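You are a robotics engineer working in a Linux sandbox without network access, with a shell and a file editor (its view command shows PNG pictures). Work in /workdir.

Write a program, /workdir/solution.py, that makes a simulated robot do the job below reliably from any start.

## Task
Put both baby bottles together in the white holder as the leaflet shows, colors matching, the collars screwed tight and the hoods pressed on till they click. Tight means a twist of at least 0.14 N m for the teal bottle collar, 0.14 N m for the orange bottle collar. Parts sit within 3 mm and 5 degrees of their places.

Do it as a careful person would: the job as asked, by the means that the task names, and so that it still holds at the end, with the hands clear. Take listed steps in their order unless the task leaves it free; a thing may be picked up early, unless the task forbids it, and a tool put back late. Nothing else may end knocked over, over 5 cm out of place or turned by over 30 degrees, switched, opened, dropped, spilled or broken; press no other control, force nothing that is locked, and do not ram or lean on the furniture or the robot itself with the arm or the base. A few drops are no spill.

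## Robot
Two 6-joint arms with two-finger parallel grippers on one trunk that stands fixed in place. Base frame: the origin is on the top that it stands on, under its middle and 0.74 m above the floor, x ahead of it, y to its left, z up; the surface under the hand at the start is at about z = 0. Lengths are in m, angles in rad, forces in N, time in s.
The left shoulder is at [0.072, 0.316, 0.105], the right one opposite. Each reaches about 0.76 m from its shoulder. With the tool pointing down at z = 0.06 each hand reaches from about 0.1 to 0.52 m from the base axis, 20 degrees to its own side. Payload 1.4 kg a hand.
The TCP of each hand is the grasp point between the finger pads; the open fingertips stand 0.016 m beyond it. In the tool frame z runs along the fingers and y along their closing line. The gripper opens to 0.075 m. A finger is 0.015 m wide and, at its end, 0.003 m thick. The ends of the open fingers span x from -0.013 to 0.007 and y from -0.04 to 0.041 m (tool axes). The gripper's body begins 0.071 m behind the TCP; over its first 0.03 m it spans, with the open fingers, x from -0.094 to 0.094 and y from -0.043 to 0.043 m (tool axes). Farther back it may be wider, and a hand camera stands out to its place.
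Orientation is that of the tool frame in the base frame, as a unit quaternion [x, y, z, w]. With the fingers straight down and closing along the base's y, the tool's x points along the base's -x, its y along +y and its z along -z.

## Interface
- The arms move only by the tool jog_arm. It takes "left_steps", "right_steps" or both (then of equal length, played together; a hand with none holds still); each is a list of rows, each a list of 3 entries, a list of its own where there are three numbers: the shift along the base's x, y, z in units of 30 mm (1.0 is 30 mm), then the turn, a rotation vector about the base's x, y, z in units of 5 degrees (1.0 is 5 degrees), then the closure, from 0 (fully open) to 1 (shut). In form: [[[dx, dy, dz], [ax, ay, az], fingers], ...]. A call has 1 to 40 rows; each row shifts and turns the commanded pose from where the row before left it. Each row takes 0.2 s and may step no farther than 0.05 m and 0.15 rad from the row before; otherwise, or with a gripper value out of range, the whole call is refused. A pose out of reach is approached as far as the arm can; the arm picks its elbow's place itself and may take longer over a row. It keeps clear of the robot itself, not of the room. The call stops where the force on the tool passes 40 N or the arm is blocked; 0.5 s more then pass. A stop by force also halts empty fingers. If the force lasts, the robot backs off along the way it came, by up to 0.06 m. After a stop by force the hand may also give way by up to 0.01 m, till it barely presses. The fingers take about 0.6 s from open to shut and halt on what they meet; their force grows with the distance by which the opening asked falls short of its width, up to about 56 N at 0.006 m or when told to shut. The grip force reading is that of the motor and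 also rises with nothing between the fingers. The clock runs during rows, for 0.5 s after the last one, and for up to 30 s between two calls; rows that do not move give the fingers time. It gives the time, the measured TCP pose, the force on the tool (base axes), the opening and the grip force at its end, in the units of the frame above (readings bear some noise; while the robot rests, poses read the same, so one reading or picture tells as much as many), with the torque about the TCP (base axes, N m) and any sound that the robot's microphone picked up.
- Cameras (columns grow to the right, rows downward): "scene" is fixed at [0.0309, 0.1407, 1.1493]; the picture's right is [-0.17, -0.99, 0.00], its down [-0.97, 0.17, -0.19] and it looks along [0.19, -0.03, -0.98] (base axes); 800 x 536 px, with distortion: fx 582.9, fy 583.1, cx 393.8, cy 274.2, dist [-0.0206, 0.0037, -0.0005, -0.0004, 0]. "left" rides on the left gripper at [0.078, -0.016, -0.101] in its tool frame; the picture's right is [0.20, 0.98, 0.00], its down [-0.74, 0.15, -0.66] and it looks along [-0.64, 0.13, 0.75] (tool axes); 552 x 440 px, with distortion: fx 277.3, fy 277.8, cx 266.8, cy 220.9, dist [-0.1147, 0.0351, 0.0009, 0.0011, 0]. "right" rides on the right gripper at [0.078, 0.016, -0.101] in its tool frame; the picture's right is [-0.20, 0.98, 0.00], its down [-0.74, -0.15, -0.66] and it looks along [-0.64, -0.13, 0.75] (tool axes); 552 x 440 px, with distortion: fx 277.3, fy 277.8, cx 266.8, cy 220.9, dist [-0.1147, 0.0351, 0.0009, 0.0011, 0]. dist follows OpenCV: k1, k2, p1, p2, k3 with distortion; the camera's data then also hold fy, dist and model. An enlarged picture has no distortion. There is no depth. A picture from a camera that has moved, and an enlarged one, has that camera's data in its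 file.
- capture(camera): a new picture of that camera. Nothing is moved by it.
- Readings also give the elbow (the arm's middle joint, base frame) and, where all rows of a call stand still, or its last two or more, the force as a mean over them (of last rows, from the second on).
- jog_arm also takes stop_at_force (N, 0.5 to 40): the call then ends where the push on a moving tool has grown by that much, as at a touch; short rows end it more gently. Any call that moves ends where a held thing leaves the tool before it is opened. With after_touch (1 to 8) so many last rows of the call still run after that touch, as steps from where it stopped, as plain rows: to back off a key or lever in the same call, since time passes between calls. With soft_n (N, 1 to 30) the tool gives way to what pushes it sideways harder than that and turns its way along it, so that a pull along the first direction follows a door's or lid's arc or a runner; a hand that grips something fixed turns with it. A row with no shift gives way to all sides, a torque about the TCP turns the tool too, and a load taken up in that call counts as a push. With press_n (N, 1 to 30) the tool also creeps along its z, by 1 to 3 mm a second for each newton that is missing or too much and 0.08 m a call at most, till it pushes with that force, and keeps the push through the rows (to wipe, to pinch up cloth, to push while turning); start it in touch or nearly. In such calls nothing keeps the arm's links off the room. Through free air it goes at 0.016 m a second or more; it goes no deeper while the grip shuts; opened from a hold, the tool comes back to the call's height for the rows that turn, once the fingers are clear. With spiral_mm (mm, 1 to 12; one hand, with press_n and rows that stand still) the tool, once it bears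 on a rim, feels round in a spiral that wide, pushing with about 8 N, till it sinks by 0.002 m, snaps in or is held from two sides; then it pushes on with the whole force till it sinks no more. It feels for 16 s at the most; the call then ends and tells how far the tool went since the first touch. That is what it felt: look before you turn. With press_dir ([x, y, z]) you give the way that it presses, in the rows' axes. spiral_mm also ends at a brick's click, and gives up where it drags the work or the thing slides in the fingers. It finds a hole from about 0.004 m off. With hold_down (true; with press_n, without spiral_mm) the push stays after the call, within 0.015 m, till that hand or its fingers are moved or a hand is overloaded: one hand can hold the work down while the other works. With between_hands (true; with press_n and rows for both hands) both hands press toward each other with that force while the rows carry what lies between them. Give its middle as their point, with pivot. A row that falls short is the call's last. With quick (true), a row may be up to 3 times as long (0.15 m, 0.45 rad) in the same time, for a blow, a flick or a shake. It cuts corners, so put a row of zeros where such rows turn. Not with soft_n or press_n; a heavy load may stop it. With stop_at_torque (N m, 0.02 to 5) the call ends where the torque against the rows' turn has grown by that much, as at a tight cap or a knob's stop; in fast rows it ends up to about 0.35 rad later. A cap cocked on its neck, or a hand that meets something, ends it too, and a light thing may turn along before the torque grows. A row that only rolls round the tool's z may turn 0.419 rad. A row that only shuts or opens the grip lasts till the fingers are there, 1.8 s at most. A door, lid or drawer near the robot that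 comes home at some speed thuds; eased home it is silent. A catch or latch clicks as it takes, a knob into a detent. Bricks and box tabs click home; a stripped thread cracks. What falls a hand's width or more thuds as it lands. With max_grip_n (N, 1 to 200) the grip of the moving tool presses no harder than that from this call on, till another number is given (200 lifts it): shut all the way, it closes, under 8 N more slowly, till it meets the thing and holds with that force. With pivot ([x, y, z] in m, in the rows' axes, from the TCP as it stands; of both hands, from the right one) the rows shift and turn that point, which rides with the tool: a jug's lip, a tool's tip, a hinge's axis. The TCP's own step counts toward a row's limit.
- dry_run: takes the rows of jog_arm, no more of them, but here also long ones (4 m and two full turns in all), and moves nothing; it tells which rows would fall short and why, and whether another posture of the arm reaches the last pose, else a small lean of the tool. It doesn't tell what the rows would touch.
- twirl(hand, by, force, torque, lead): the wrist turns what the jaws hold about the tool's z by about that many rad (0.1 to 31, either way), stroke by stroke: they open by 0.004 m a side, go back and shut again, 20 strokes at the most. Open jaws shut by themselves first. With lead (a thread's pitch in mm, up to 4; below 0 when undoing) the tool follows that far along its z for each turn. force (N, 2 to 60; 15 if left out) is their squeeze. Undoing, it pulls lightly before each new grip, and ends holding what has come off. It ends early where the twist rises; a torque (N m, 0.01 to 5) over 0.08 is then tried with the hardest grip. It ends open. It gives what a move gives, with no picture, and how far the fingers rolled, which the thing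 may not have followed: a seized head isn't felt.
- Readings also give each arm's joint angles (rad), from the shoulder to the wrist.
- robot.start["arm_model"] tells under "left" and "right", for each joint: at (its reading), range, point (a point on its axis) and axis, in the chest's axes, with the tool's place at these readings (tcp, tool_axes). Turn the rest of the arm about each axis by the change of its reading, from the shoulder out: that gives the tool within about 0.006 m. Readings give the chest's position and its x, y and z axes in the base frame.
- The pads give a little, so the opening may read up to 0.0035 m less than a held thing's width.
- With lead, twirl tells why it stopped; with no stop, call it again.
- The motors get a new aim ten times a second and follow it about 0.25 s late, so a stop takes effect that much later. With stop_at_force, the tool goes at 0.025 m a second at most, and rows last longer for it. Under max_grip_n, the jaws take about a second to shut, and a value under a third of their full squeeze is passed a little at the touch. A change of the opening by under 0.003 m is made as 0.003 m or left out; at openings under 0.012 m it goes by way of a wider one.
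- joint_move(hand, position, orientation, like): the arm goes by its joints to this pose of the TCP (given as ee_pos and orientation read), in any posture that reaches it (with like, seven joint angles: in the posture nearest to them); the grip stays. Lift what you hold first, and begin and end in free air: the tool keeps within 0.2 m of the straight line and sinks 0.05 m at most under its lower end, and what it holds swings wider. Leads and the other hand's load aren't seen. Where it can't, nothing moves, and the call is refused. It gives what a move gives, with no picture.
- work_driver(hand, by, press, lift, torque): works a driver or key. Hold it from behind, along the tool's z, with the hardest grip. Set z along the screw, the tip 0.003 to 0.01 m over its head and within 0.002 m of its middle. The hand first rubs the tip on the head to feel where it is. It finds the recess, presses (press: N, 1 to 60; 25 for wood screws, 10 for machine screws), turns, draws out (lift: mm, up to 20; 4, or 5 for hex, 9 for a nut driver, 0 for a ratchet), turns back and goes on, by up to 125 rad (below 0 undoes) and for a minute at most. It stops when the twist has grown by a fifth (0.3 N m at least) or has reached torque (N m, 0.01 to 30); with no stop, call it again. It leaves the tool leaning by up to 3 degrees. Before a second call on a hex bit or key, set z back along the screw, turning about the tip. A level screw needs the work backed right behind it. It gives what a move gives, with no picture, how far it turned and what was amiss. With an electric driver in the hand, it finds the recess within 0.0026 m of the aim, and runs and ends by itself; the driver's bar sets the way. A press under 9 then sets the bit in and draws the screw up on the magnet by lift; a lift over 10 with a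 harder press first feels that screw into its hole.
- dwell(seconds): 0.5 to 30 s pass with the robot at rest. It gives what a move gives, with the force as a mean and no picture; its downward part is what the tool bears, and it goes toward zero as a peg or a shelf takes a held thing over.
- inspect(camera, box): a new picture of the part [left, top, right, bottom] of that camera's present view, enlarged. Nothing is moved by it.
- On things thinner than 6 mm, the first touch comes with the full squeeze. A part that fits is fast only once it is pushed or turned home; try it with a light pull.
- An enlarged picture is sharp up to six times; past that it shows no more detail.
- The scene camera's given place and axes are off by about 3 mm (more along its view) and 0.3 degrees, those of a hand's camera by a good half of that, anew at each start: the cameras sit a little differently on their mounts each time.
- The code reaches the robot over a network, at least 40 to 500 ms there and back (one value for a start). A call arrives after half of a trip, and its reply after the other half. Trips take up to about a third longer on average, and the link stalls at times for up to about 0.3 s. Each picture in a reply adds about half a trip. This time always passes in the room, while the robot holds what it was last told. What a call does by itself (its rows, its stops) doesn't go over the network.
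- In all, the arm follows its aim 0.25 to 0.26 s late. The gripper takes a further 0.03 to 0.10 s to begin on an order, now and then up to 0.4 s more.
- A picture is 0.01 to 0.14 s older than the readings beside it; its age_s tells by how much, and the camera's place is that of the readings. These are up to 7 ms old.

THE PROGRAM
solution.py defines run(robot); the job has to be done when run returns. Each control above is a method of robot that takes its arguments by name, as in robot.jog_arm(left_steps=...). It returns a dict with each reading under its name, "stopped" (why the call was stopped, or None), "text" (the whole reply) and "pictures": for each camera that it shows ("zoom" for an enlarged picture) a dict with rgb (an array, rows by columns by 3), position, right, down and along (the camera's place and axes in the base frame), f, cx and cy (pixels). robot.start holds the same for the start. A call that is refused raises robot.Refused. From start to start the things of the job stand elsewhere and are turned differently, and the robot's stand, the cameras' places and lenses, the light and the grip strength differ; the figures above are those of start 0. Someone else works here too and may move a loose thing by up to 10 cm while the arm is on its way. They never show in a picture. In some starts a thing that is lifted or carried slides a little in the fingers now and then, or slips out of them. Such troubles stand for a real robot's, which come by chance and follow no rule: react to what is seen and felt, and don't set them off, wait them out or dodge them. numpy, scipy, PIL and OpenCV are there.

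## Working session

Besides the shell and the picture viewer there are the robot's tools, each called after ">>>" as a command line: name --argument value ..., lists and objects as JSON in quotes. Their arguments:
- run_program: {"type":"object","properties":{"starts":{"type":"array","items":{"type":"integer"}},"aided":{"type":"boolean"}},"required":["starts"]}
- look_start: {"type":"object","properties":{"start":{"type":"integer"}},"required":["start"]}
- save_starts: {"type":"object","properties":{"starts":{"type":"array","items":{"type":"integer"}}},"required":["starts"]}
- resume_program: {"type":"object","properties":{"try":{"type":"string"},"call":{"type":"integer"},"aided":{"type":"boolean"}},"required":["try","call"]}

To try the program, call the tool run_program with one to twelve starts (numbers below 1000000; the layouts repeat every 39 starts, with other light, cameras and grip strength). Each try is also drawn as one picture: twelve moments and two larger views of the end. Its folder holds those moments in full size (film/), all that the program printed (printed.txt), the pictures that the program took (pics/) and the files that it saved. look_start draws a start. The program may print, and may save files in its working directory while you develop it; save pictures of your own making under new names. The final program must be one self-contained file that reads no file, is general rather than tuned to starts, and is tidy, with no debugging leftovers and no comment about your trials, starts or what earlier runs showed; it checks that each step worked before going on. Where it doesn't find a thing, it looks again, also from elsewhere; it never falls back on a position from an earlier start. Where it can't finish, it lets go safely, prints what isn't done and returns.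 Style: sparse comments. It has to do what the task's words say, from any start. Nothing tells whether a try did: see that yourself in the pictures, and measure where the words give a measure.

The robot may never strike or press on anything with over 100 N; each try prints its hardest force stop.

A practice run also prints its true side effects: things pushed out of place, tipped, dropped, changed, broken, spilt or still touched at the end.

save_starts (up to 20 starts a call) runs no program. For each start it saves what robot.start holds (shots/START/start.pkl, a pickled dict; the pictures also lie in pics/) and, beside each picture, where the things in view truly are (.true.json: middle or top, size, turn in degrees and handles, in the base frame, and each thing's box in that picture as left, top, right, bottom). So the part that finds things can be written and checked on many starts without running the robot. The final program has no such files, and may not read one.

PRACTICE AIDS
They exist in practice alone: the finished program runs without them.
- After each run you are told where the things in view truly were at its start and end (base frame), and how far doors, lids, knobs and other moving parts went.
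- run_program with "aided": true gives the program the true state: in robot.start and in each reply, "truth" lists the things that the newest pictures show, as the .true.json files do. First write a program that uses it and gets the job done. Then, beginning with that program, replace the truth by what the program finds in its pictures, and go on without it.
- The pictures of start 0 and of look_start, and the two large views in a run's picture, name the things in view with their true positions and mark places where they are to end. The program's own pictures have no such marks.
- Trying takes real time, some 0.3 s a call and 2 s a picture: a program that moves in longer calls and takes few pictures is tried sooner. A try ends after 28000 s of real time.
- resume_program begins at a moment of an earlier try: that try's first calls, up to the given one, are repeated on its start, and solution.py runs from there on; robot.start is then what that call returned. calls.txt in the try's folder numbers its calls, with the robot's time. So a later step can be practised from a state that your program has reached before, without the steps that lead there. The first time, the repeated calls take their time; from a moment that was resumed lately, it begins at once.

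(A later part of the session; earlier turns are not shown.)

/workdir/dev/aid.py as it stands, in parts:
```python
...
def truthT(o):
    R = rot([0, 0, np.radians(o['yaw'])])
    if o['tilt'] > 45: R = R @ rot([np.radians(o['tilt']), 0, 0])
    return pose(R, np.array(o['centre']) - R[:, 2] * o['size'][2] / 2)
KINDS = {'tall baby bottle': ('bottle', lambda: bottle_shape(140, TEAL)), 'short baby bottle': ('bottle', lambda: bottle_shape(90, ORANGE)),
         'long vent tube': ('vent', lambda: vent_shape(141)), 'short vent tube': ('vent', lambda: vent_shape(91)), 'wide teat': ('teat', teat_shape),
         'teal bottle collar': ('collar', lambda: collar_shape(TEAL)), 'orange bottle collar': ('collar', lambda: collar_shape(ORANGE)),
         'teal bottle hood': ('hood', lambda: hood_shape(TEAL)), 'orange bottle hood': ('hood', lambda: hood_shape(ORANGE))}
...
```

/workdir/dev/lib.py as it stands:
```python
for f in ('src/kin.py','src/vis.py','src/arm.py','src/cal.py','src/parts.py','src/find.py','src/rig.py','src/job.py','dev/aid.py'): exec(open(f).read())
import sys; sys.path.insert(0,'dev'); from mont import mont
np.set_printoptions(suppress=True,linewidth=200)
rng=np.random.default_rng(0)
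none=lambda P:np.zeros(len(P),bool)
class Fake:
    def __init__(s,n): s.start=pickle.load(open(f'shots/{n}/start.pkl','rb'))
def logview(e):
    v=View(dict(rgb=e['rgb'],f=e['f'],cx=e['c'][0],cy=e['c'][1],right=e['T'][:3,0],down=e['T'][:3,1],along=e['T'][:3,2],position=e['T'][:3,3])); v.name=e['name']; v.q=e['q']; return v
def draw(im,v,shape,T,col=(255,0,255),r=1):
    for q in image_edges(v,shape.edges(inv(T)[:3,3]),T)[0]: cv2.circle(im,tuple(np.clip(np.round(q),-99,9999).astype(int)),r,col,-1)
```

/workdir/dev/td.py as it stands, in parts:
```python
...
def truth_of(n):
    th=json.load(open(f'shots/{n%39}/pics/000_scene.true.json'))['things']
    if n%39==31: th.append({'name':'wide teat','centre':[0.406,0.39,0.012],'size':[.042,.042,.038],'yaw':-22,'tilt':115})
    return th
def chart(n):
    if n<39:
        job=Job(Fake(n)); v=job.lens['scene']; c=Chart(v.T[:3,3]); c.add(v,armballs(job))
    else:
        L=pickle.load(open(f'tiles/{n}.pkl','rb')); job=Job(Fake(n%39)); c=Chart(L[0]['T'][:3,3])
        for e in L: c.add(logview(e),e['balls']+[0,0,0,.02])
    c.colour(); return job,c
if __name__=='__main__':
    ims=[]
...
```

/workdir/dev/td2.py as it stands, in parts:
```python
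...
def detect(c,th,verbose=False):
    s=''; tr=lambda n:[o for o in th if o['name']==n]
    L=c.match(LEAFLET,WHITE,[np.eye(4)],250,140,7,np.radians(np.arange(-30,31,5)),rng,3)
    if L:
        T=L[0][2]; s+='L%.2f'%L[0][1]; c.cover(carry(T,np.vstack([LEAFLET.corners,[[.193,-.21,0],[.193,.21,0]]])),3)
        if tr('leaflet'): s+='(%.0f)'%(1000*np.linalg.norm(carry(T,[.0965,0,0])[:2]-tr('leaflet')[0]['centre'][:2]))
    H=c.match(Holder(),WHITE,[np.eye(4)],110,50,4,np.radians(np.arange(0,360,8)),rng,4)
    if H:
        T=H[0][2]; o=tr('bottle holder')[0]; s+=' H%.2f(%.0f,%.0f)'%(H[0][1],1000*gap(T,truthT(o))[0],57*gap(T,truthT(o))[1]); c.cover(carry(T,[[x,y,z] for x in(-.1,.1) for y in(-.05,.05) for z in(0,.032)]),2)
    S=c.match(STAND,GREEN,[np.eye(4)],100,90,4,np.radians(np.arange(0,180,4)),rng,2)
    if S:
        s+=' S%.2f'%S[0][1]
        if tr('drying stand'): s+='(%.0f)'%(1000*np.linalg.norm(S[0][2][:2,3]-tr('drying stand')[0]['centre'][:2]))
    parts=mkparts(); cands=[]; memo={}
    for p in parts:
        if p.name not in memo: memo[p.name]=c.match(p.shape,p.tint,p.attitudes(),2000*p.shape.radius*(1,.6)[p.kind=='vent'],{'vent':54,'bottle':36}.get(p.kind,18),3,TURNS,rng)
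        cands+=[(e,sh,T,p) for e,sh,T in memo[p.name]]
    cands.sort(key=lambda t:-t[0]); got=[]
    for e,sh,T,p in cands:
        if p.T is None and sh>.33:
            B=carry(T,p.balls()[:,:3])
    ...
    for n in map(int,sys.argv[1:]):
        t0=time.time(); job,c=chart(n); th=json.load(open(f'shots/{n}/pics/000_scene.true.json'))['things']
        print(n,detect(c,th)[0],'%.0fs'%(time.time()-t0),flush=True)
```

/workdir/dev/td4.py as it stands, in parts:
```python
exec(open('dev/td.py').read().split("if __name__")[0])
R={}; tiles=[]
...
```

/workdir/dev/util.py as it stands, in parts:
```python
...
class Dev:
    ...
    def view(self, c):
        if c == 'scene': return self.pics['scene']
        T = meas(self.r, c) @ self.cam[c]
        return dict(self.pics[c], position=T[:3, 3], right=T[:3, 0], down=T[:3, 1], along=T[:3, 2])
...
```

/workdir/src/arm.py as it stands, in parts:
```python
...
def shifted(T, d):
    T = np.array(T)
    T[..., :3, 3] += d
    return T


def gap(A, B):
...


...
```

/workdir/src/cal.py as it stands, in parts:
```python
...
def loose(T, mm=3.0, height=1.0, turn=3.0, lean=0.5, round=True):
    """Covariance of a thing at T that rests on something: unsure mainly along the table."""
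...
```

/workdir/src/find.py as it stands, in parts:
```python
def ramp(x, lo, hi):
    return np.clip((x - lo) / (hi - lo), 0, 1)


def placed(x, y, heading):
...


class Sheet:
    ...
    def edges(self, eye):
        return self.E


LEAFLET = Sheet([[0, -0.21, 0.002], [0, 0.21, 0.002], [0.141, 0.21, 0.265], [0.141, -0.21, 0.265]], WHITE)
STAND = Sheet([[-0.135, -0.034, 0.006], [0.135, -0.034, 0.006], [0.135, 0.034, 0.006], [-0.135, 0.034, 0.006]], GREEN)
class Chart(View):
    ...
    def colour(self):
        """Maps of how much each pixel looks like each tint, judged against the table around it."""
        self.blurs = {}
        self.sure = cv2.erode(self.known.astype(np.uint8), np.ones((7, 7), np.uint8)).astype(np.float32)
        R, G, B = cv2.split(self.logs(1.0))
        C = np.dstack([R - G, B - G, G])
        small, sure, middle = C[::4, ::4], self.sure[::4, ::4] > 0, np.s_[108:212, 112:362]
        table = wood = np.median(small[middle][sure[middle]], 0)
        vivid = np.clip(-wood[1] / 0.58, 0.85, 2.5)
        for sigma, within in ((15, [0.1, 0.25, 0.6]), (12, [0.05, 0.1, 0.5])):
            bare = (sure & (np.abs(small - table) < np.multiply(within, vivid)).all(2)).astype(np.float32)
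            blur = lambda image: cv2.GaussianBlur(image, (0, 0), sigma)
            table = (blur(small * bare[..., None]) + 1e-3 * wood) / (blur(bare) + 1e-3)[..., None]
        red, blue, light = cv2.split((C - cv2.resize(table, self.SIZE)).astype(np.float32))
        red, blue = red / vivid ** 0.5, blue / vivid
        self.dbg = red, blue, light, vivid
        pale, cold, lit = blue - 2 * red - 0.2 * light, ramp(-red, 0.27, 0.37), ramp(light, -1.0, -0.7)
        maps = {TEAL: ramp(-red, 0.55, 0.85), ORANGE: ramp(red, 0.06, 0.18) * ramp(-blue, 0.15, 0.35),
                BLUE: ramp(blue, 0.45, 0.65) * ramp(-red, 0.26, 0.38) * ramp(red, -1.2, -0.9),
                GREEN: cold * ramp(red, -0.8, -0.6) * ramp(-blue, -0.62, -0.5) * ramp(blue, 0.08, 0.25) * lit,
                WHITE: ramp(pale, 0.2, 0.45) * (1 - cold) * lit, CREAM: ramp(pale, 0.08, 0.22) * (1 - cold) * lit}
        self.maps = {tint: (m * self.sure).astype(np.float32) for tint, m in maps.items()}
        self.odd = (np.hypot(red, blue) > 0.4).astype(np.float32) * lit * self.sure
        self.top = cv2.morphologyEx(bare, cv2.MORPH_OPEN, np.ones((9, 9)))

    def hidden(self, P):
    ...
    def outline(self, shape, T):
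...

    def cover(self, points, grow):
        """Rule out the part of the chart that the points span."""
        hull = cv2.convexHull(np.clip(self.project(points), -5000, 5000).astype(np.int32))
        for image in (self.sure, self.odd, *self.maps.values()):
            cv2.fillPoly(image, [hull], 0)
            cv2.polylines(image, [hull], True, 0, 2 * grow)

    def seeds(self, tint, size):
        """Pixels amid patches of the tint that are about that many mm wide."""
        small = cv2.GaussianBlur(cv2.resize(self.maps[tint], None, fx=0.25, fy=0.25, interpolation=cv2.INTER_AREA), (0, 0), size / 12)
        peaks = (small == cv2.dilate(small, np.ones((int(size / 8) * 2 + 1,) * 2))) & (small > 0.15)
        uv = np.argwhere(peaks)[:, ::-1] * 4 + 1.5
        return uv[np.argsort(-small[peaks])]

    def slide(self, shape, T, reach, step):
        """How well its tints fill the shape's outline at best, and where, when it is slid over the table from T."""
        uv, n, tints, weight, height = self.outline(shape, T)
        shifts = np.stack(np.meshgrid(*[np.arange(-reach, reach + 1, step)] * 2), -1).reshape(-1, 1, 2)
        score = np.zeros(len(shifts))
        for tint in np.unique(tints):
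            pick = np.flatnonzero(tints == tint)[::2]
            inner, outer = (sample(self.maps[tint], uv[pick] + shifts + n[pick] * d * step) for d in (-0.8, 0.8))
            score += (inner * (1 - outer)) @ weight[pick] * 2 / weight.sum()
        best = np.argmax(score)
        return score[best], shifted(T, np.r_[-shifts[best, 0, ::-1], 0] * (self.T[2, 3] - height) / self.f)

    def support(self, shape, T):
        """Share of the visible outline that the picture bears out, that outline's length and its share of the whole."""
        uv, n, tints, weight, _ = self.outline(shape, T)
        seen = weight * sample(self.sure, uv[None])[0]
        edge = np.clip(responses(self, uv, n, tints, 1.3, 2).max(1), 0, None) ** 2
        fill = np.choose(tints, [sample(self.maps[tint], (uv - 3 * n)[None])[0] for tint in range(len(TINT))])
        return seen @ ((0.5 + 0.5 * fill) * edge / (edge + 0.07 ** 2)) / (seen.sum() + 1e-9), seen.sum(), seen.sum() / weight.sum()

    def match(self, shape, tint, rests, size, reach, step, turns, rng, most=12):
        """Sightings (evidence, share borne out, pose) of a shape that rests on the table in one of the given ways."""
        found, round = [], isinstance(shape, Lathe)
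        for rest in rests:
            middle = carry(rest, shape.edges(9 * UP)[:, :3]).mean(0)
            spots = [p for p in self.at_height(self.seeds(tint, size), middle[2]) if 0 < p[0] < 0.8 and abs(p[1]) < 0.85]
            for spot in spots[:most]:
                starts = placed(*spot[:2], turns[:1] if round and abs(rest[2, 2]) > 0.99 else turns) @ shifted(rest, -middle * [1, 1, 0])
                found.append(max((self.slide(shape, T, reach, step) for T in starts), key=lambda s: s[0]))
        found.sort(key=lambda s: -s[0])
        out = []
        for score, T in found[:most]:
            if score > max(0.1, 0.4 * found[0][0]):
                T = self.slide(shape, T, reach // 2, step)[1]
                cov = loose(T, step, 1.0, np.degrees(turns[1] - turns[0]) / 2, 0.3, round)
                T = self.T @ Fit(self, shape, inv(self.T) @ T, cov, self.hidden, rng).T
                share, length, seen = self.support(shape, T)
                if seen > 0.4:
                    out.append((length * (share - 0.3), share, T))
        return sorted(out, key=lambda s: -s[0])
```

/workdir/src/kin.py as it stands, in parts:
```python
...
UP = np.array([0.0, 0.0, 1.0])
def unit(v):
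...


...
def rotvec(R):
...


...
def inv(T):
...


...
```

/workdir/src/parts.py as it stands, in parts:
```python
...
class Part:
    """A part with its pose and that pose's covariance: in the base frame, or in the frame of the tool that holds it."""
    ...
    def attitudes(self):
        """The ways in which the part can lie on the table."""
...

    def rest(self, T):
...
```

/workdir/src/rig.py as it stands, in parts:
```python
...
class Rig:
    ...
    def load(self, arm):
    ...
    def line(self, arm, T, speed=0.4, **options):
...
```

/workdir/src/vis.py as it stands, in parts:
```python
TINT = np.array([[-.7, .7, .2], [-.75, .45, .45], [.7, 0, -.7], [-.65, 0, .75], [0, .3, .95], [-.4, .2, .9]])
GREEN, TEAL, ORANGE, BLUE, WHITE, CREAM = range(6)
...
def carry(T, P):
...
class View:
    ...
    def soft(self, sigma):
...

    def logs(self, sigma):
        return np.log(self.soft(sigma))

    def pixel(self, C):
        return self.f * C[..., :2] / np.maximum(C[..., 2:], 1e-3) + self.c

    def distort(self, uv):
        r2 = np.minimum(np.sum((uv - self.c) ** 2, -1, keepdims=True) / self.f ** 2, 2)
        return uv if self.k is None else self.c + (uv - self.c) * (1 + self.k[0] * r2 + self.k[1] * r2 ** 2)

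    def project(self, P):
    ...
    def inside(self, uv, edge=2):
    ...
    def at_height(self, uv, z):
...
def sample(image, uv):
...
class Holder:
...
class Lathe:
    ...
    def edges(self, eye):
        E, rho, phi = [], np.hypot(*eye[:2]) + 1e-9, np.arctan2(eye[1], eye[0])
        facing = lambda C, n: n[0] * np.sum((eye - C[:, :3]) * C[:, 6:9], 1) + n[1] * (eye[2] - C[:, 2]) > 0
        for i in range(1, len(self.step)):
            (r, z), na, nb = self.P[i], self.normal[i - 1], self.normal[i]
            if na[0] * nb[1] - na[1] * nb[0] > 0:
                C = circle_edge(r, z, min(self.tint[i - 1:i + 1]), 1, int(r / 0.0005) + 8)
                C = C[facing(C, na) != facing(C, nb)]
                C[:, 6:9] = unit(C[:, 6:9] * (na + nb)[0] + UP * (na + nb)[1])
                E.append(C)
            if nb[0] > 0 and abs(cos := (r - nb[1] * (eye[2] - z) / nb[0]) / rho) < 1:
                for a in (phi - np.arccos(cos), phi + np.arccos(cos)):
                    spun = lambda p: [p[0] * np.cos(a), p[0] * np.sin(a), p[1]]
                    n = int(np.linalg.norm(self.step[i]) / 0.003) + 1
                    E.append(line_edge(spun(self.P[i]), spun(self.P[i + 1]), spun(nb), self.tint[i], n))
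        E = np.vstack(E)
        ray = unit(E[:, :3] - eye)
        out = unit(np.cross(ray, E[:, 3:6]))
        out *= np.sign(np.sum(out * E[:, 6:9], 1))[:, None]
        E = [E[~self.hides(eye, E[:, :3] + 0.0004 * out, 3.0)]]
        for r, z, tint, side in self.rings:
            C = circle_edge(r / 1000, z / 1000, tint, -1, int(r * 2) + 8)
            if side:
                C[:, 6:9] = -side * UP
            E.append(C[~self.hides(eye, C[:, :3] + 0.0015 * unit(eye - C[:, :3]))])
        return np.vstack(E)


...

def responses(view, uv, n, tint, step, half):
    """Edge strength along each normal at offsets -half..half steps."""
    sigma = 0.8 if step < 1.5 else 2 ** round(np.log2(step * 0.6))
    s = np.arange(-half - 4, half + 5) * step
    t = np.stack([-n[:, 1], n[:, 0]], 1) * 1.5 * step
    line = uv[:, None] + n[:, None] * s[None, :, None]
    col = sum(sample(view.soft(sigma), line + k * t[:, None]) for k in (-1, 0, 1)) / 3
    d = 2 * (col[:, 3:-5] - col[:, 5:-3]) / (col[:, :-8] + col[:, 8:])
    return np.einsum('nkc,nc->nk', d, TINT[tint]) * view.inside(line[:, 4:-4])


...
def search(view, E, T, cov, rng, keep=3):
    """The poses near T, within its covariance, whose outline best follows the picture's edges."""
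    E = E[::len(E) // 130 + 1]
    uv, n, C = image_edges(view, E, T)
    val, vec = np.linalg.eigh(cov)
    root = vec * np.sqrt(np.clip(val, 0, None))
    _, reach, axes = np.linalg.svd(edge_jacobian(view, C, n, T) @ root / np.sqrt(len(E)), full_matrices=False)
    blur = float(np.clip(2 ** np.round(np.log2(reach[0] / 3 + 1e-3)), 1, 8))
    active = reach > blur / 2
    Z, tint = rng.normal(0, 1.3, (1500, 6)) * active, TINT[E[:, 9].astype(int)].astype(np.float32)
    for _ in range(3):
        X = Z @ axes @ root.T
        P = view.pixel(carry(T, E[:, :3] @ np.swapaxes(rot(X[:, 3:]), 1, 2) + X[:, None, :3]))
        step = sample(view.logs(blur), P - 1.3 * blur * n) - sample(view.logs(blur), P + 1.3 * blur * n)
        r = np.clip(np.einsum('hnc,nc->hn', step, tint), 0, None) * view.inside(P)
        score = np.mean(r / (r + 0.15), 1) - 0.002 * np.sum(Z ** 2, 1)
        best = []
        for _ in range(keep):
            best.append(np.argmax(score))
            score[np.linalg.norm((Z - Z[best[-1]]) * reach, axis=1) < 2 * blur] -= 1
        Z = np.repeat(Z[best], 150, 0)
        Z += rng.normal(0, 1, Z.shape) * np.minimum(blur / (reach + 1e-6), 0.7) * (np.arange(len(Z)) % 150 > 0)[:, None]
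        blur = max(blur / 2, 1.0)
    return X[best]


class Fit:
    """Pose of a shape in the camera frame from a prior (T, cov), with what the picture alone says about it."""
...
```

View /tmp/m.png

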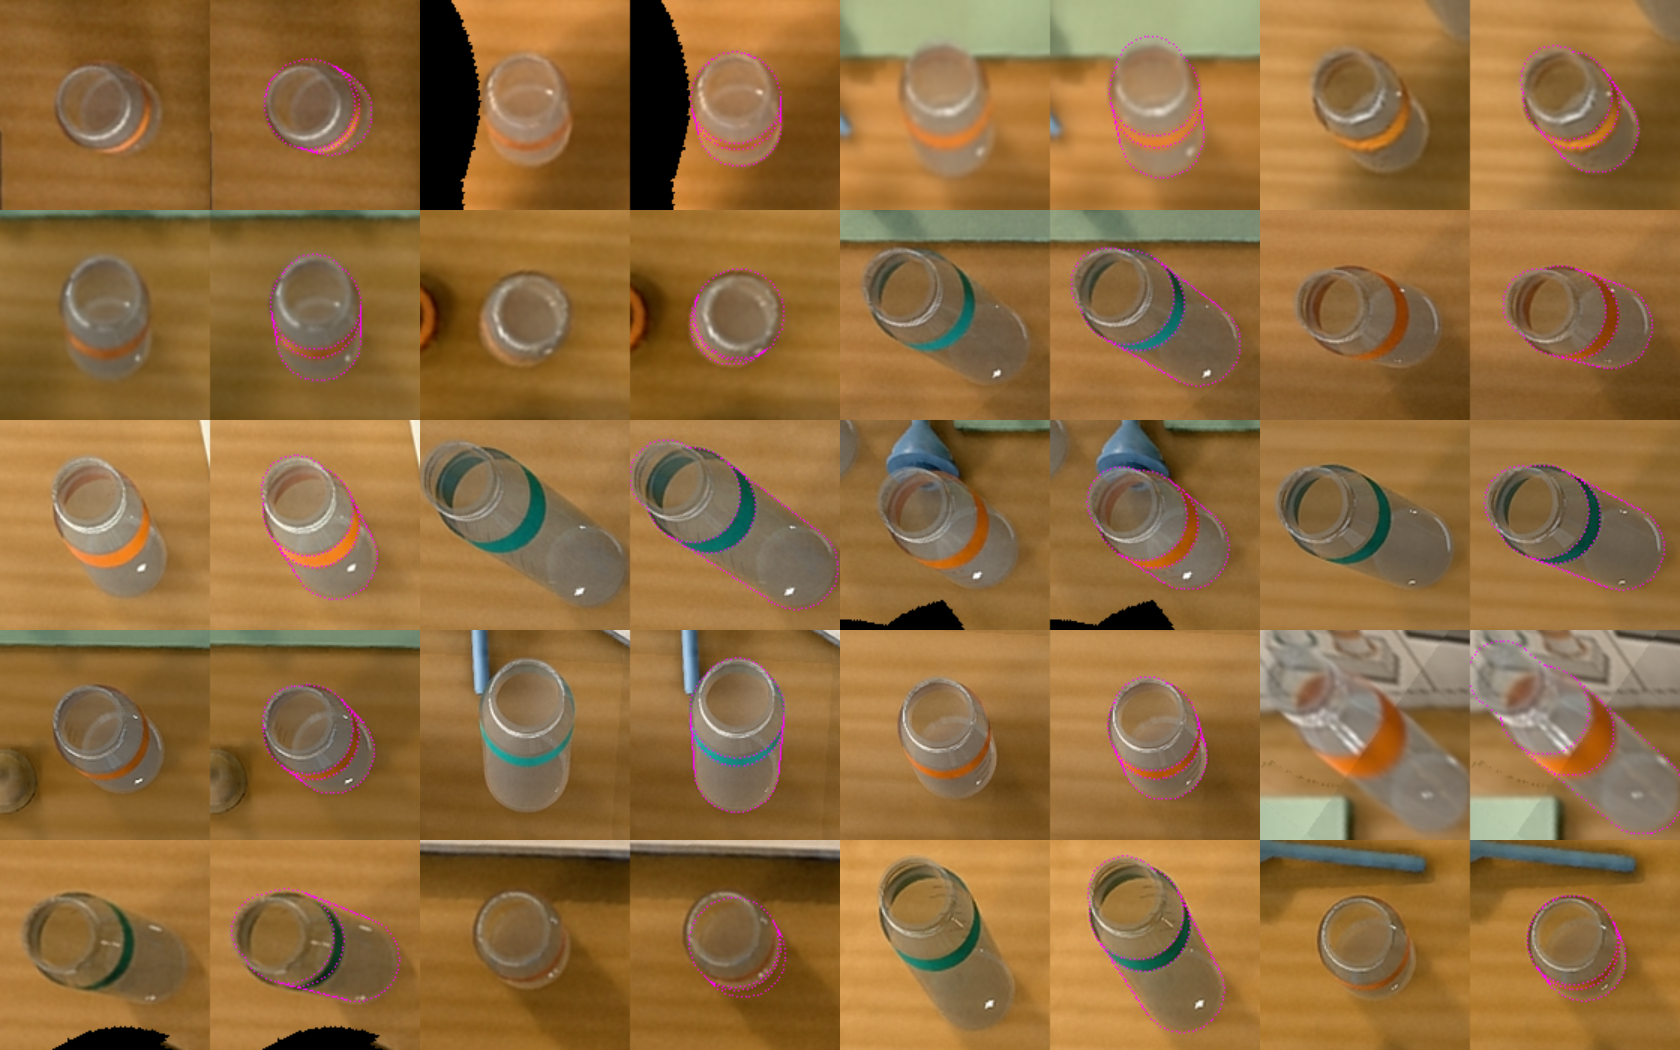

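```bash
cd /workdir && python - <<'P'
s=open('src/vis.py').read()
s=s.replace("""            if side:
                C[:, 6:9] = -side * UP
""","""            if side:
                C = C[np.sum(C[:, 6:9] * unit(C[:, :3] - eye), 1) > 0.2]
                C[:, 6:9] = -side * UP
""")
open('src/vis.py','w').write(s)
s=open('src/find.py').read()
s=s.replace("        self.dbg = red, blue, light, vivid\n","")
s=s.replace("""        self.top = cv2.morphologyEx(bare, cv2.MORPH_OPEN, np.ones((9, 9)))
""","""        top = np.argwhere(cv2.morphologyEx(bare, cv2.MORPH_OPEN, np.ones((9, 9))))
        self.top = cv2.convexHull(np.vstack([top[:, ::-1] * 4, [0, 0]])[:len(top) or 1].astype(np.int32))

    def on_table(self, p):
        return -0.1 < p[0] < 0.8 and cv2.pointPolygonTest(self.top, self.project([*p[:2], 0]).tolist(), True) > -60
""")
s=s.replace("if 0 < p[0] < 0.8 and abs(p[1]) < 0.85]","if self.on_table(p)]")
s=s.replace("""        fill = np.choose(tints, [sample(self.maps[tint], (uv - 3 * n)[None])[0] for tint in range(len(TINT))])
""","""        inner = uv - np.multiply.outer([3, 6], n)
        fill = np.choose(tints, [sample(self.maps[tint], inner).max(0) for tint in range(len(TINT))])
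""")
s=s.replace("TEAL: ramp(-red, 0.55, 0.85)","TEAL: ramp(-red - blue, -0.05, 0.2) * ramp(-red, 0.3, 0.5)")
s=s.replace("BLUE: ramp(blue, 0.45, 0.65) * ramp(-red, 0.26, 0.38) * ramp(red, -1.2, -0.9)","BLUE: ramp(blue + red, 0.0, 0.12) * ramp(blue, 0.3, 0.5) * ramp(-red, 0.22, 0.34)")
open('src/find.py','w').write(s)
P
cat > dev/td5.py <<'P'
exec(open('dev/td.py').read().split("if __name__")[0])
TURNS=np.radians(np.arange(0,360,15))
def cands(n):
    job,c=chart(n); th=truth_of(n); tr=lambda n:[o for o in th if o['name']==n]
    L=c.match(LEAFLET,WHITE,[np.eye(4)],250,140,7,np.radians(np.arange(-30,31,5)),rng,3); s=''
    for e,sh,T in L:
        s+=' L%.2f(%.2f,%.2f,%.0f)'%(sh,*T[:2,3],57*rotvec(T[:3,:3])[2])
    if L: c.cover(carry(L[0][2],np.vstack([LEAFLET.corners,[[.193,-.21,0],[.193,.21,0]]])),3)
    H=c.match(Holder(),WHITE,[np.eye(4)],110,50,4,np.radians(np.arange(0,360,8)),rng,4)
    for e,sh,T in H[:2]:
        o=tr('bottle holder')[0]; s+=' H%.2f(%.0f,%.0f)'%(sh,1000*gap(T,truthT(o))[0],57*gap(T,truthT(o))[1])
    if H: c.cover(carry(H[0][2],[[x,y,z] for x in(-.1,.1) for y in(-.05,.05) for z in(0,.032)]),2)
    S=c.match(STAND,GREEN,[np.eye(4)],100,90,4,np.radians(np.arange(0,180,4)),rng,2)
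    if S:
        s+=' S%.2f'%S[0][1]
        if tr('drying stand'): s+='(%.0f)'%(1000*np.linalg.norm(S[0][2][:2,3]-tr('drying stand')[0]['centre'][:2]))
    print(n,s,flush=True); out=[]
    for name,(k,mk) in KINDS.items():
        p=Part(name,k,mk()); O=tr(name)
        vis=[c.sure[tuple(np.clip(c.project(carry(truthT(o),p.outline())).astype(int),0,[1899,999]).T[::-1])].mean() for o in O]
        out.append((n,name,'vis',vis))
        for e,sh,T in c.match(p.shape,WHITE if k=='bottle' else p.tint,p.attitudes(),2000*p.shape.radius*(1,.6)[p.kind=='vent'],{'vent':54,'bottle':36}.get(p.kind,18),3,TURNS,rng):
            mid=carry(T,[0,0,p.shape.height/2]); o=min(O,key=lambda o:np.linalg.norm(o['centre']-mid)); d=1000*np.linalg.norm(o['centre']-mid); a=np.degrees(np.arccos(np.clip(truthT(o)[:3,2]@T[:3,2],-1,1)))
            out.append((n,name,T,(*c.support(p.shape,T),d,a,O.index(o))))
    return out
if __name__=='__main__':
    out=[]
    for n in map(int,sys.argv[2:]): out+=cands(n)
    pickle.dump(out,open(sys.argv[1],'wb'))
P
export OMP_NUM_THREADS=1; (python dev/td5.py /tmp/c1.pkl $(seq 0 2 38) 42 50 55 58 > /tmp/o1 2>&1 &  python dev/td5.py /tmp/c2.pkl $(seq 1 2 38) 70 74 53 64 > /tmp/o2 2>&1; wait); cat /tmp/o1 /tmp/o2
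```

```text
0  L0.73(0.51,0.20,-2) H0.96(10,0) S0.83
2  L0.51(0.45,-0.10,-4) L0.34(0.29,-0.07,-23) H0.98(3,0) S0.85(3)
4  L0.87(0.51,-0.07,1) H0.78(2,1) S0.86(2)
6  L0.84(0.53,-0.11,2) H0.79(9,0) S0.87(8)
8  L0.72(0.51,-0.10,-0) H0.97(2,0) S0.91(3)
10  L0.95(0.52,0.22,-2) H0.83(6,0) H0.21(306,94) S0.83(7)
12  L0.95(0.50,0.27,-2) H0.84(9,0) S0.39
14  L0.85(0.50,0.17,-1) L0.35(0.31,0.15,-24) L0.35(0.16,0.20,-4) H0.74(1,0) S0.72(3)
16  L0.89(0.49,0.11,-4) H0.97(2,1) S0.89(1)
18  L0.91(0.52,-0.05,1) H0.83(9,0) S0.88(10)
20  L0.78(0.49,-0.22,1) H0.91(12,0) S0.81(13)
22  L0.91(0.49,0.24,2) L0.55(0.49,0.35,2) H0.47(75,89) S0.81(3)
24  L0.82(0.51,0.03,1) L0.35(0.20,0.12,0) H0.93(2,0) S0.81(1)
26  L0.94(0.52,0.20,-0) H0.96(4,0) S0.86(3)
28  L0.94(0.52,0.05,0) H0.98(6,0) S0.89(4)
30  L0.98(0.51,0.00,0) L0.44(0.09,-0.08,-27) H0.84(3,0) S0.89(6)
32  L0.97(0.52,-0.00,-0) L0.64(0.51,-0.00,2) H0.85(10,0) S0.77(9)
34  L0.90(0.51,-0.02,-1) L0.90(0.51,-0.02,-1) L0.32(0.11,0.11,-26) H0.96(3,1) S0.80(4)
36  L0.86(0.49,-0.08,0) H0.82(5,1) S0.90(4)
38  L0.89(0.48,-0.03,2) H0.82(7,0) S0.88(7)
42  L0.93(0.51,-0.20,1) H0.99(5,0) S0.95(5)
50  L0.89(0.51,0.05,-0) H0.99(4,0) S0.90
55  L0.84(0.50,0.10,-5) H0.99(7,0) S0.95(7)
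58  L0.88(0.51,0.30,-0) H0.99(5,0) S0.91
1  L0.34(0.04,-0.18,-13) H0.21(395,166) H0.19(392,155) S0.85(2)
3  L0.88(0.51,-0.20,0) L0.31(0.08,-0.14,14) H0.95(1,0) S0.82(1)
5  L0.89(0.51,0.11,-1) H0.99(4,0) S0.31(153)
7  L0.88(0.52,0.33,2) L0.56(0.53,0.32,7) H0.41(103,179) H0.25(310,32) S0.69
9  L0.90(0.49,0.18,-2) L0.90(0.49,0.18,-2) H0.93(10,0) S0.91
11  L0.99(0.51,0.05,0) L0.37(0.18,0.23,7) H0.88(5,0) S0.85
13  L0.81(0.49,-0.08,1) L0.47(0.20,-0.20,-0) H0.84(2,0) S0.91(5)
15  L0.88(0.52,-0.10,0) H0.89(7,1) S0.92(7)
17  L0.99(0.51,0.11,-1) L0.41(0.22,0.23,7) L0.26(-0.03,0.05,-24) H0.87(5,1) S0.35(54)
19  L0.85(0.51,0.30,0) H0.86(5,1) S0.84
21  L0.93(0.51,-0.19,0) H0.94(6,0) S0.88(7)
23  L0.90(0.48,-0.01,-1) H0.84(7,1) S0.62(45)
25  L0.89(0.51,0.06,-0) H0.87(11,0) S0.77
27  L0.89(0.52,0.11,-0) H0.96(9,0) S0.19(172)
29  L0.85(0.51,0.00,-0) H0.85(5,0) S0.86(6)
31  L0.57(0.51,-0.11,2) H0.95(5,0) S0.54(85)
33  L0.87(0.48,-0.04,2) H0.99(7,1) S0.82(6)
35  L0.30(0.30,0.21,-29) L0.26(0.04,-0.19,-3) L0.20(-0.20,0.05,3) H0.22(49,179) H0.16(299,87)
37  L0.91(0.51,0.10,-0) H0.91(3,0)
70  L0.99(0.50,-0.16,1) H0.99(3,0) S0.94(2)
74  L0.46(0.61,-0.11,4) H0.64(13,0) H0.20(214,176) S0.75(16)
53  L0.80(0.50,0.16,-2) L0.41(0.51,-0.80,-0) H0.92(2,0) S0.68(3)
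64  L0.97(0.52,0.04,-0) H0.99(11,0) S0.88
```

```bash
cd /workdir && cat > dev/td6.py <<'P'
import pickle,numpy as np,collections
C=pickle.load(open('/tmp/c1.pkl','rb'))+pickle.load(open('/tmp/c2.pkl','rb'))
vis={(n,k):v for n,k,t,v in C if isinstance(t,str)}
by=collections.defaultdict(list)
for n,k,T,f in C:
    if not isinstance(T,str): by[k,n].append((T,f))
for name in dict.fromkeys(k for _,k in vis):
    tr=[];fa=[];miss=[];att=[]
    for (n,k),v in vis.items():
        if k!=name: continue
        L=by[k,n]
        for i,s in enumerate(v):
            good=[f for T,f in L if f[3]<16 and f[4]<16 and f[5]==i]
            if s>.85:
                if not good: miss.append(n)
                else:
                    b=max(f[0] for f in good); tr.append((round(b,2),n))
                    w=[(f[0],f[1],f[4]) for T,f in L if f[3]<45 and f[4]>=25 and f[5]==i]
                    if w: att.append((round(b-max(w)[0],2),n,int(max(w)[2])))
        bad=[(round(f[0],2),n,round(f[2],1)) for T,f in L if f[3]>=45]
        if bad: fa.append(max(bad))
    f=lambda l:' '.join(str(tuple(float(x) if isinstance(x,float) else x for x in t)).replace(' ','') for t in l)
    print(name,len(tr),'miss',miss); print('  true',f(sorted(tr)[:7]),'med',sorted(tr)[len(tr)//2][0]); print('  false',f(sorted(fa)[::-1][:7])); print('  att',f(sorted(att)[:7]))
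P
python dev/td6.py
```

```text
tall baby bottle 24 miss [12, 34, 25]
  true (0.49,24) (0.51,7) (0.56,53) (0.63,8) (0.63,64) (0.64,15) (0.64,27) med 0.7
  false (0.72,5,0.5) (0.71,18,0.5) (0.67,4,0.5) (0.66,23,0.6) (0.66,20,0.7) (0.64,13,0.5) (0.57,29,0.7)
  att 
short baby bottle 37 miss [18, 15, 74, 64]
  true (0.4,1) (0.4,38) (0.41,32) (0.42,53) (0.43,33) (0.45,28) (0.46,31) med 0.57
  false (0.69,5,0.5) (0.64,18,0.6) (0.64,13,0.6) (0.63,4,0.6) (0.58,23,0.6) (0.56,21,1.0) (0.54,33,1.0)
  att (-0.05,30,89) (-0.04,1,90) (0.01,25,89) (0.04,33,89) (0.05,38,90) (0.06,28,90) (0.06,31,90)
long vent tube 24 miss [4]
  true (0.87,42) (0.88,14) (0.89,26) (0.9,21) (0.91,11) (0.91,25) (0.91,32) med 0.94
  false (0.93,20,0.7) (0.8,70,1.0) (0.79,29,0.8) (0.79,25,0.8) (0.79,22,0.5) (0.79,3,1.0) (0.76,24,0.9)
  att (0.36,11,167) (0.36,24,163) (0.36,26,165) (0.36,33,162) (0.36,42,162) (0.36,50,167) (0.37,16,162)
short vent tube 25 miss [6, 16, 24, 55, 53]
  true (0.72,14) (0.83,22) (0.86,0) (0.87,10) (0.87,12) (0.87,29) (0.91,19) med 0.95
  false (0.98,26,0.5) (0.96,29,0.9) (0.95,32,0.4) (0.94,55,1.0) (0.93,31,1.0) (0.93,13,1.0) (0.93,7,1.0)
  att (0.46,3,152) (0.49,70,157) (0.52,30,157) (0.53,31,157)
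wide teat 65 miss [6, 6, 36, 70, 70, 74, 74, 53]
  true (0.58,14) (0.65,23) (0.66,20) (0.68,19) (0.68,24) (0.68,58) (0.73,1) med 0.92
  false (0.92,4,1.0) (0.89,70,1.0) (0.89,29,1.0) (0.88,20,1.0) (0.85,33,1.0) (0.85,23,1.0) (0.84,38,0.7)
  att (-0.05,15,114) (-0.05,58,115) (-0.02,1,114) (-0.01,19,114) (-0.01,23,115) (-0.01,24,114) (0.0,21,115)
teal bottle collar 31 miss []
  true (0.86,74) (0.94,3) (0.97,14) (0.97,25) (0.97,35) (0.98,0) (0.98,5) med 0.98
  false (0.97,70,1.0) (0.97,58,1.0) (0.97,17,1.0) (0.96,55,1.0) (0.96,28,1.0) (0.96,21,0.6) (0.96,7,1.0)
  att (-0.1,74,179) (-0.04,3,179) (-0.01,10,179) (-0.01,14,179) (-0.01,35,179) (-0.0,0,179) (-0.0,2,179)
orange bottle collar 32 miss [74]
  true (0.64,32) (0.77,4) (0.77,26) (0.77,35) (0.79,30) (0.81,1) (0.81,5) med 0.87
  false (0.93,42,1.0) (0.93,34,1.0) (0.93,23,1.0) (0.91,64,1.0) (0.9,7,1.0) (0.89,28,1.0) (0.89,12,1.0)
  att (-0.15,26,179) (-0.14,32,179) (-0.13,5,179) (-0.13,35,179) (-0.12,1,179) (-0.12,30,179) (-0.1,36,179)
teal bottle hood 30 miss [25]
  true (0.68,64) (0.72,20) (0.74,32) (0.75,11) (0.79,27) (0.79,53) (0.8,10) med 0.92
  false (0.99,64,1.0) (0.99,58,1.0) (0.99,55,1.0) (0.99,53,1.0) (0.99,50,0.7) (0.99,42,1.0) (0.99,28,1.0)
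  att (-0.02,27,112) (0.0,74,112) (0.01,12,179) (0.01,42,179) (0.01,70,179) (0.02,26,179) (0.02,31,179)
orange bottle hood 31 miss []
  true (0.75,19) (0.75,30) (0.76,58) (0.78,22) (0.78,38) (0.79,0) (0.8,26) med 0.87
  false (0.96,55,1.0) (0.95,42,1.0) (0.95,29,1.0) (0.95,15,1.0) (0.95,8,0.7) (0.95,0,1.0) (0.94,70,0.9)
  att (-0.0,0,179) (0.0,10,179) (0.0,37,112) (0.01,6,113) (0.01,22,179) (0.01,23,179) (0.01,24,179)
```

```bash
cd /workdir && cat > dev/td7.py <<'P'
exec(open('dev/td.py').read().split("if __name__")[0])
tiles=[]
for a in sys.argv[1:]:
    n,key=a.split(':'); n=int(n); job,c=chart(n); m=c.maps
    im=np.clip(sum(m[t][...,None]*np.array(col) for t,col in((TEAL,(0,160,160)),(ORANGE,(255,110,0)),(BLUE,(0,0,255)),(GREEN,(0,200,0)),(WHITE,(110,110,110)),(CREAM,(130,0,60)))),0,255).astype(np.uint8)
    for o in truth_of(n):
        if ''.join(w[0] for w in o['name'].split())==key:
            u,v=c.project(o['centre']).astype(int); t=np.hstack([np.pad(a,((99,99),(99,99),(0,0)))[v+99-90:v+99+90,u+99-90:u+99+90] for a in(c.rgb,im)]).copy()
            cv2.putText(t,a,(2,12),0,.45,(255,255,255)); tiles.append(t)
tiles+=[tiles[0]*0]*(-len(tiles)%4)
cv2.imwrite('/tmp/m.png',np.vstack([np.hstack(tiles[i:i+4]) for i in range(0,len(tiles),4)])[...,::-1])
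P
OMP_NUM_THREADS=1 python dev/td7.py 12:tbb 34:tbb 25:tbb 18:sbb 15:sbb 74:sbb 64:sbb 4:lvt 6:svt 16:svt 24:svt 55:svt 53:svt 6:wt 36:wt 70:wt 74:wt 53:wt 25:tbh
```

```text
(no output)
```

View /tmp/m.png

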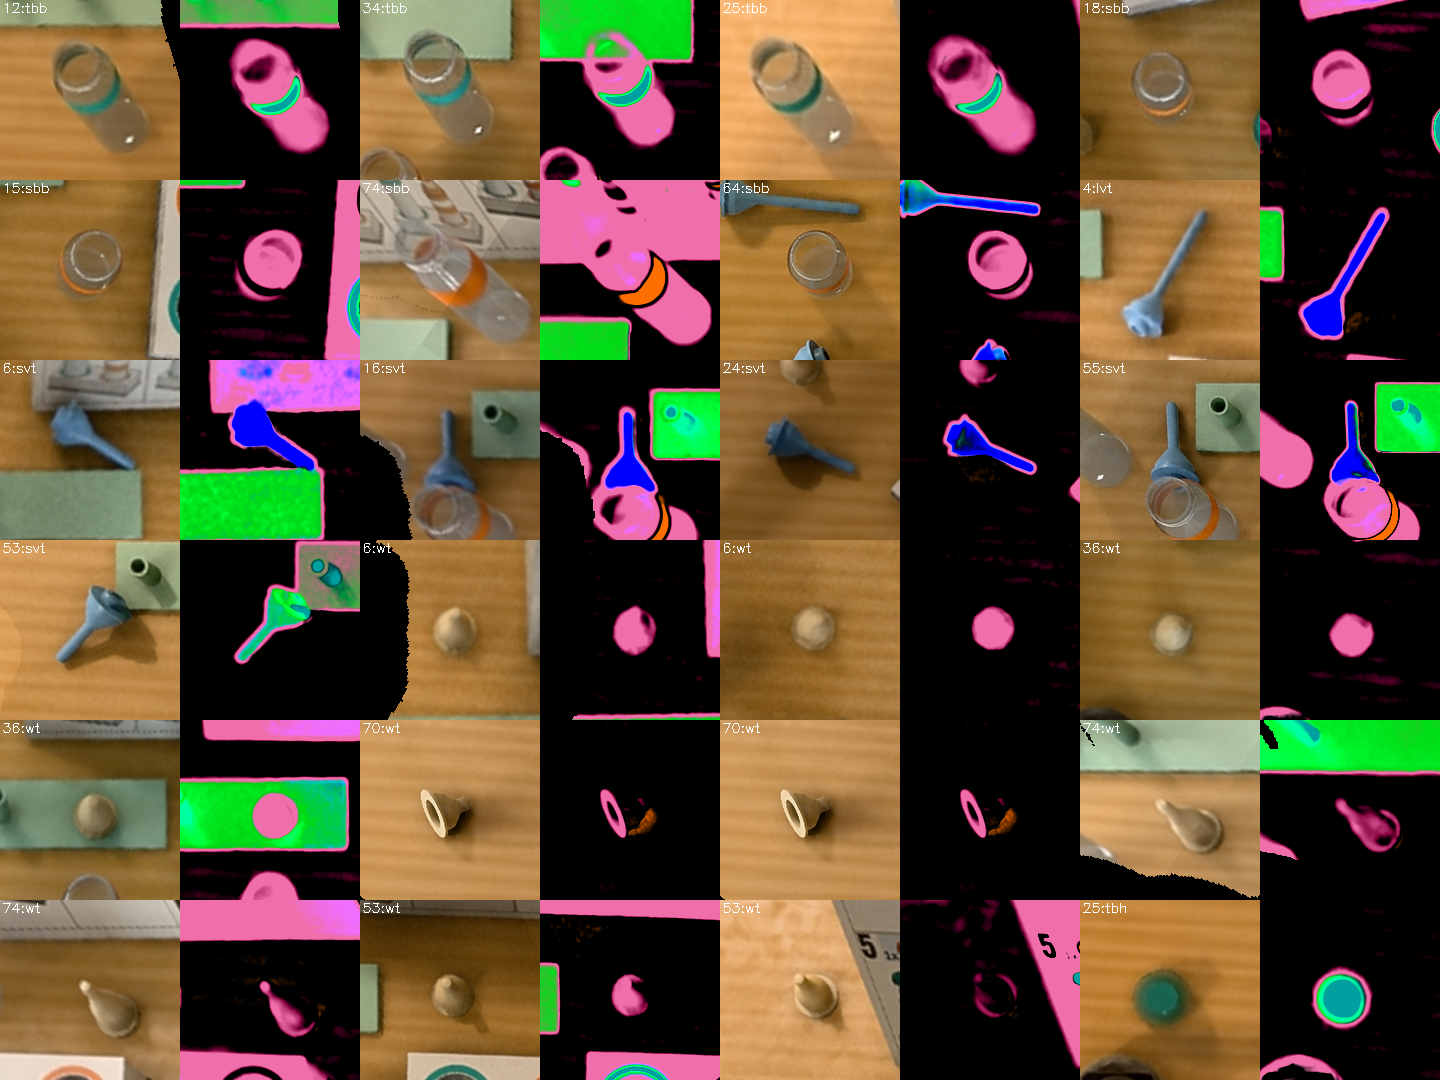

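```bash
cd /workdir && python - <<'P'
s=open('src/vis.py').read()
s=s.replace("""def responses(view, uv, n, tint, step, half):""",'''def contrast(d, tint):
    """How strongly colour steps d (..., 3) speak for an edge of the tint; cream may be lighter or darker than its ground."""
    return np.maximum(np.sum(d * TINT[tint].astype(np.float32), -1), (tint == CREAM) * 0.3 * np.linalg.norm(d, axis=-1) - 0.03)


def responses(view, uv, n, tint, step, half):''')
s=s.replace("return np.einsum('nkc,nc->nk', d, TINT[tint]) * view.inside(line[:, 4:-4])","return contrast(d, tint[:, None]) * view.inside(line[:, 4:-4])")
s=s.replace("Z, tint = rng.normal(0, 1.3, (1500, 6)) * active, TINT[E[:, 9].astype(int)].astype(np.float32)","Z = rng.normal(0, 1.3, (1500, 6)) * active")
s=s.replace("""        step = sample(view.logs(blur), P - 1.3 * blur * n) - sample(view.logs(blur), P + 1.3 * blur * n)
        r = np.clip(np.einsum('hnc,nc->hn', step, tint), 0, None) * view.inside(P)
        score = np.mean(r / (r + 0.15), 1) - 0.002 * np.sum(Z ** 2, 1)
""","""        score = view.edginess(P, n, E[:, 9].astype(int), blur).mean(1) - 0.002 * np.sum(Z ** 2, 1)
""")
s=s.replace("""    def logs(self, sigma):
        return np.log(self.soft(sigma))
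""","""    def logs(self, sigma):
        if -sigma not in self.blurs:
            self.blurs[-sigma] = np.log(self.soft(sigma))
        return self.blurs[-sigma]

    def edginess(self, uv, n, tint, blur):
        step = sample(self.logs(blur), uv - 1.3 * blur * n) - sample(self.logs(blur), uv + 1.3 * blur * n)
        r = np.clip(contrast(step, tint), 0, None) * self.inside(uv)
        return r / (r + 0.15)
""")
open('src/vis.py','w').write(s)
s=open('src/find.py').read()
a=s.index("    def seeds(self"); b=s.index("    def support(self")
s=s[:a]+'''    def seeds(self, tint, size):
        """Pixels amid patches of the tint that are about that many mm wide."""
        image = np.maximum(self.maps[tint], 0.6 * self.busy) if tint == CREAM else self.maps[tint]
        small = cv2.resize(image, None, fx=0.25, fy=0.25, interpolation=cv2.INTER_AREA)
        small = cv2.GaussianBlur(small, (0, 0), size / 12) - cv2.GaussianBlur(small, (0, 0), size / 5)
        peaks = (small == cv2.dilate(small, np.ones((int(size / 8) * 2 + 1,) * 2))) & (small > 0.05)
        uv = np.argwhere(peaks)[:, ::-1] * 4 + 1.5
        return uv[np.argsort(-small[peaks])]

    def slide(self, shape, T, reach, step):
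        """How well its tints fill the shape's outline at best, and where, when it is slid over the table from T."""
        uv, n, tints, weight, height = self.outline(shape, T)
        shifts = np.stack(np.meshgrid(*[np.arange(-reach, reach + 1, step)] * 2), -1).reshape(-1, 1, 2)
        score = np.zeros(len(shifts))
        for tint in np.unique(tints):
            pick = np.flatnonzero(tints == tint)[::2]
            inner, outer = (sample(self.maps[tint], uv[pick] + shifts + n[pick] * d * step) for d in (-1.0, 0.8))
            edge = self.edginess(uv[pick] + shifts, n[pick], tint, 2.0) * sample(self.sure, uv[pick] + shifts)
            score += (inner * (1 - outer) + edge) @ weight[pick] / weight.sum()
        best = np.argmax(score)
        return score[best], shifted(T, np.r_[-shifts[best, 0, ::-1], 0] * (self.T[2, 3] - height) / self.f)

'''+s[b:]
a=s.index("    def match(self")
s=s[:a]+'''    def match(self, shape, tint, rest, size, reach, step, turns, rng, most=8):
        """Sightings (share borne out, length, pose) of a shape that rests on the table in the given way."""
        round = isinstance(shape, Lathe)
        middle = carry(rest, shape.edges(9 * UP)[:, :3]).mean(0)
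        spots = [p for p in self.at_height(self.seeds(tint, size), middle[2]) if self.on_table(p)]
        found, out = [], []
        for spot in spots[:most]:
            starts = placed(*spot[:2], turns[:1] if round and abs(rest[2, 2]) > 0.99 else turns) @ shifted(rest, -middle * [1, 1, 0])
            found.append(max((self.slide(shape, T, reach, step) for T in starts), key=lambda s: s[0]))
        for score, T in sorted(found, key=lambda s: -s[0])[:4]:
            if score > 0.15:
                T = self.slide(shape, T, reach // 2, step)[1]
                cov = loose(T, step, 1.0, np.degrees(turns[1] - turns[0]) / 2, 0.3, round)
                T = self.T @ Fit(self, shape, inv(self.T) @ T, cov, self.hidden, rng).T
                share, length, seen = self.support(shape, T)
                if seen > 0.4:
                    out.append((share, length, T))
        return sorted(out, key=lambda s: -s[1] * (s[0] - 0.3))
'''
s=s.replace("        top = np.argwhere(","        grain = cv2.GaussianBlur(np.abs(G - cv2.GaussianBlur(G, (0, 0), 4)), (0, 0), 3)\n        self.busy = ramp(grain, 0.025, 0.05) * ramp(-np.hypot(red, blue), -0.5, -0.35) * self.sure\n        top = np.argwhere(")
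s=s.replace("(self.sure, self.odd, *","(self.sure, self.odd, self.busy, *")
open('src/find.py','w').write(s)
s=open('dev/td5.py').read()
s=s.replace("[np.eye(4)]","np.eye(4)").replace("for e,sh,T in L","for sh,e,T in L").replace("for e,sh,T in H","for sh,e,T in H").replace("S[0][1]","S[0][0]")
s=s.replace("for e,sh,T in c.match(p.shape,WHITE if k=='bottle' else p.tint,p.attitudes(),","for sh,e,T in [m for A in p.attitudes() for m in c.match(p.shape,WHITE if k=='bottle' else p.tint,A,").replace("3,TURNS,rng):","3,TURNS,rng)]:")
s=s.replace("    for n in map(int,sys.argv[2:]): out+=cands(n)","    t0=time.time()\n    for n in map(int,sys.argv[2:]): out+=cands(n)\n    print('each',(time.time()-t0)/len(sys.argv[2:]))")
open('dev/td5.py','w').write(s)
P
export OMP_NUM_THREADS=1; (python dev/td5.py /tmp/c1.pkl $(seq 0 2 38) 42 50 55 58 > /tmp/o1 2>&1 &  python dev/td5.py /tmp/c2.pkl $(seq 1 2 38) 70 74 53 64 > /tmp/o2 2>&1; wait); grep -h -E '^(1|2|7|22|31|35|74|53|each) ' /tmp/o1 /tmp/o2; tail -3 /tmp/o1; python dev/td6.py | grep -v false
```

```text
2  L0.35(0.11,-0.05,-0) H0.28(364,90) H0.22(507,174) S0.86(3)
22  L0.91(0.49,0.24,2) L0.55(0.49,0.35,2) H0.47(75,89) H0.22(308,8) S0.81(3)
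each 19.05018938581149
1  L0.91(0.51,-0.07,0) L0.37(0.19,0.00,-13) H0.92(3,0) H0.50(104,178) S0.85(2)
7  L0.95(0.51,0.33,2) L0.54(0.51,0.38,1) L0.34(0.14,0.42,-31) H0.41(103,179) H0.24(310,147) S0.69
31  L0.84(0.52,-0.17,2) L0.31(0.01,0.04,30) H0.95(5,0) H0.46(99,179) S0.89(4)
35  L0.35(0.04,0.17,4) L0.33(0.08,-0.26,-1) L0.32(0.45,-0.23,-33) H0.28(103,179) H0.22(616,124)
74  L0.67(0.50,-0.18,1) L0.39(0.58,-0.09,-5) L0.37(0.24,-0.34,-9) H0.64(13,0) H0.24(1061,99) S0.75(16)
53  L0.89(0.50,0.16,-3) L0.52(0.25,0.18,-2) L0.35(0.51,-0.66,0) H0.92(2,0) H0.21(740,91) S0.68(3)
each 18.566849034765493
55  L0.89(0.49,0.10,-5) L0.31(0.13,-0.09,24) H0.99(7,0) H0.28(631,147) S0.96(7)
58  L0.88(0.51,0.30,-0) L0.29(0.42,-0.22,-0) H0.99(5,0) H0.22(582,12) S0.91
each 19.05018938581149
tall baby bottle 24 miss [12, 25]
  true (0.49,24) (0.51,7) (0.56,53) (0.57,34) (0.63,8) (0.63,64) (0.64,15) med 0.68
  att (0.26,33,90)
short baby bottle 36 miss [18, 15]
  true (0.4,1) (0.4,38) (0.41,32) (0.42,53) (0.42,64) (0.43,33) (0.45,28) med 0.56
  att (0.0,1,89) (-0.0,38,90) (0.01,64,89) (0.02,25,89) (0.03,28,90) (0.06,17,90) (0.06,31,90)
long vent tube 24 miss [4]
  true (0.87,42) (0.88,14) (0.89,26) (0.9,21) (0.91,11) (0.91,25) (0.91,32) med 0.94
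  att (0.25,1,165) (0.34,28,162) (0.36,11,167) (0.36,26,165) (0.36,33,162) (0.36,64,165) (0.37,42,162)
short vent tube 24 miss [6, 12, 16, 55, 53]
  true (0.72,14) (0.83,22) (0.86,0) (0.87,10) (0.87,29) (0.92,19) (0.93,21) med 0.95
  att (0.45,8,146) (0.46,3,152) (0.52,30,157)
wide teat 70 miss [70, 70, 53]
  true (0.41,36) (0.63,14) (0.66,23) (0.68,20) (0.68,24) (0.7,19) (0.75,1) med 0.92
  att (-0.07,36,115) (-0.04,15,114) (-0.02,58,115) (-0.01,23,115) (-0.01,24,114) (0.0,1,114) (-0.0,19,114)
teal bottle collar 31 miss []
  true (0.86,74) (0.94,3) (0.97,14) (0.97,25) (0.97,35) (0.98,0) (0.98,5) med 0.98
  att (-0.1,74,179) (-0.04,3,179) (-0.01,10,179) (-0.01,14,179) (-0.01,35,179) (-0.0,0,179) (-0.0,2,179)
orange bottle collar 31 miss [74, 64]
  true (0.64,32) (0.77,4) (0.77,26) (0.77,35) (0.79,19) (0.79,30) (0.81,1) med 0.87
  att (-0.15,26,179) (-0.14,32,179) (-0.13,5,179) (-0.13,35,179) (-0.12,1,179) (-0.12,30,179) (-0.11,19,179)
teal bottle hood 30 miss []
  true (0.62,25) (0.68,64) (0.71,20) (0.74,32) (0.75,11) (0.78,53) (0.79,27) med 0.92
  att (-0.02,27,113) (-0.02,37,113) (0.01,12,179) (0.01,35,112) (0.01,42,179) (0.01,70,179) (0.01,74,112)
orange bottle hood 30 miss [0]
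  true (0.75,19) (0.75,30) (0.76,58) (0.78,22) (0.78,38) (0.8,26) (0.83,3) med 0.87
  att (0.0,6,113) (0.0,10,179) (0.0,22,179) (0.0,28,179) (0.0,37,112) (0.01,23,179) (0.01,24,179)
```

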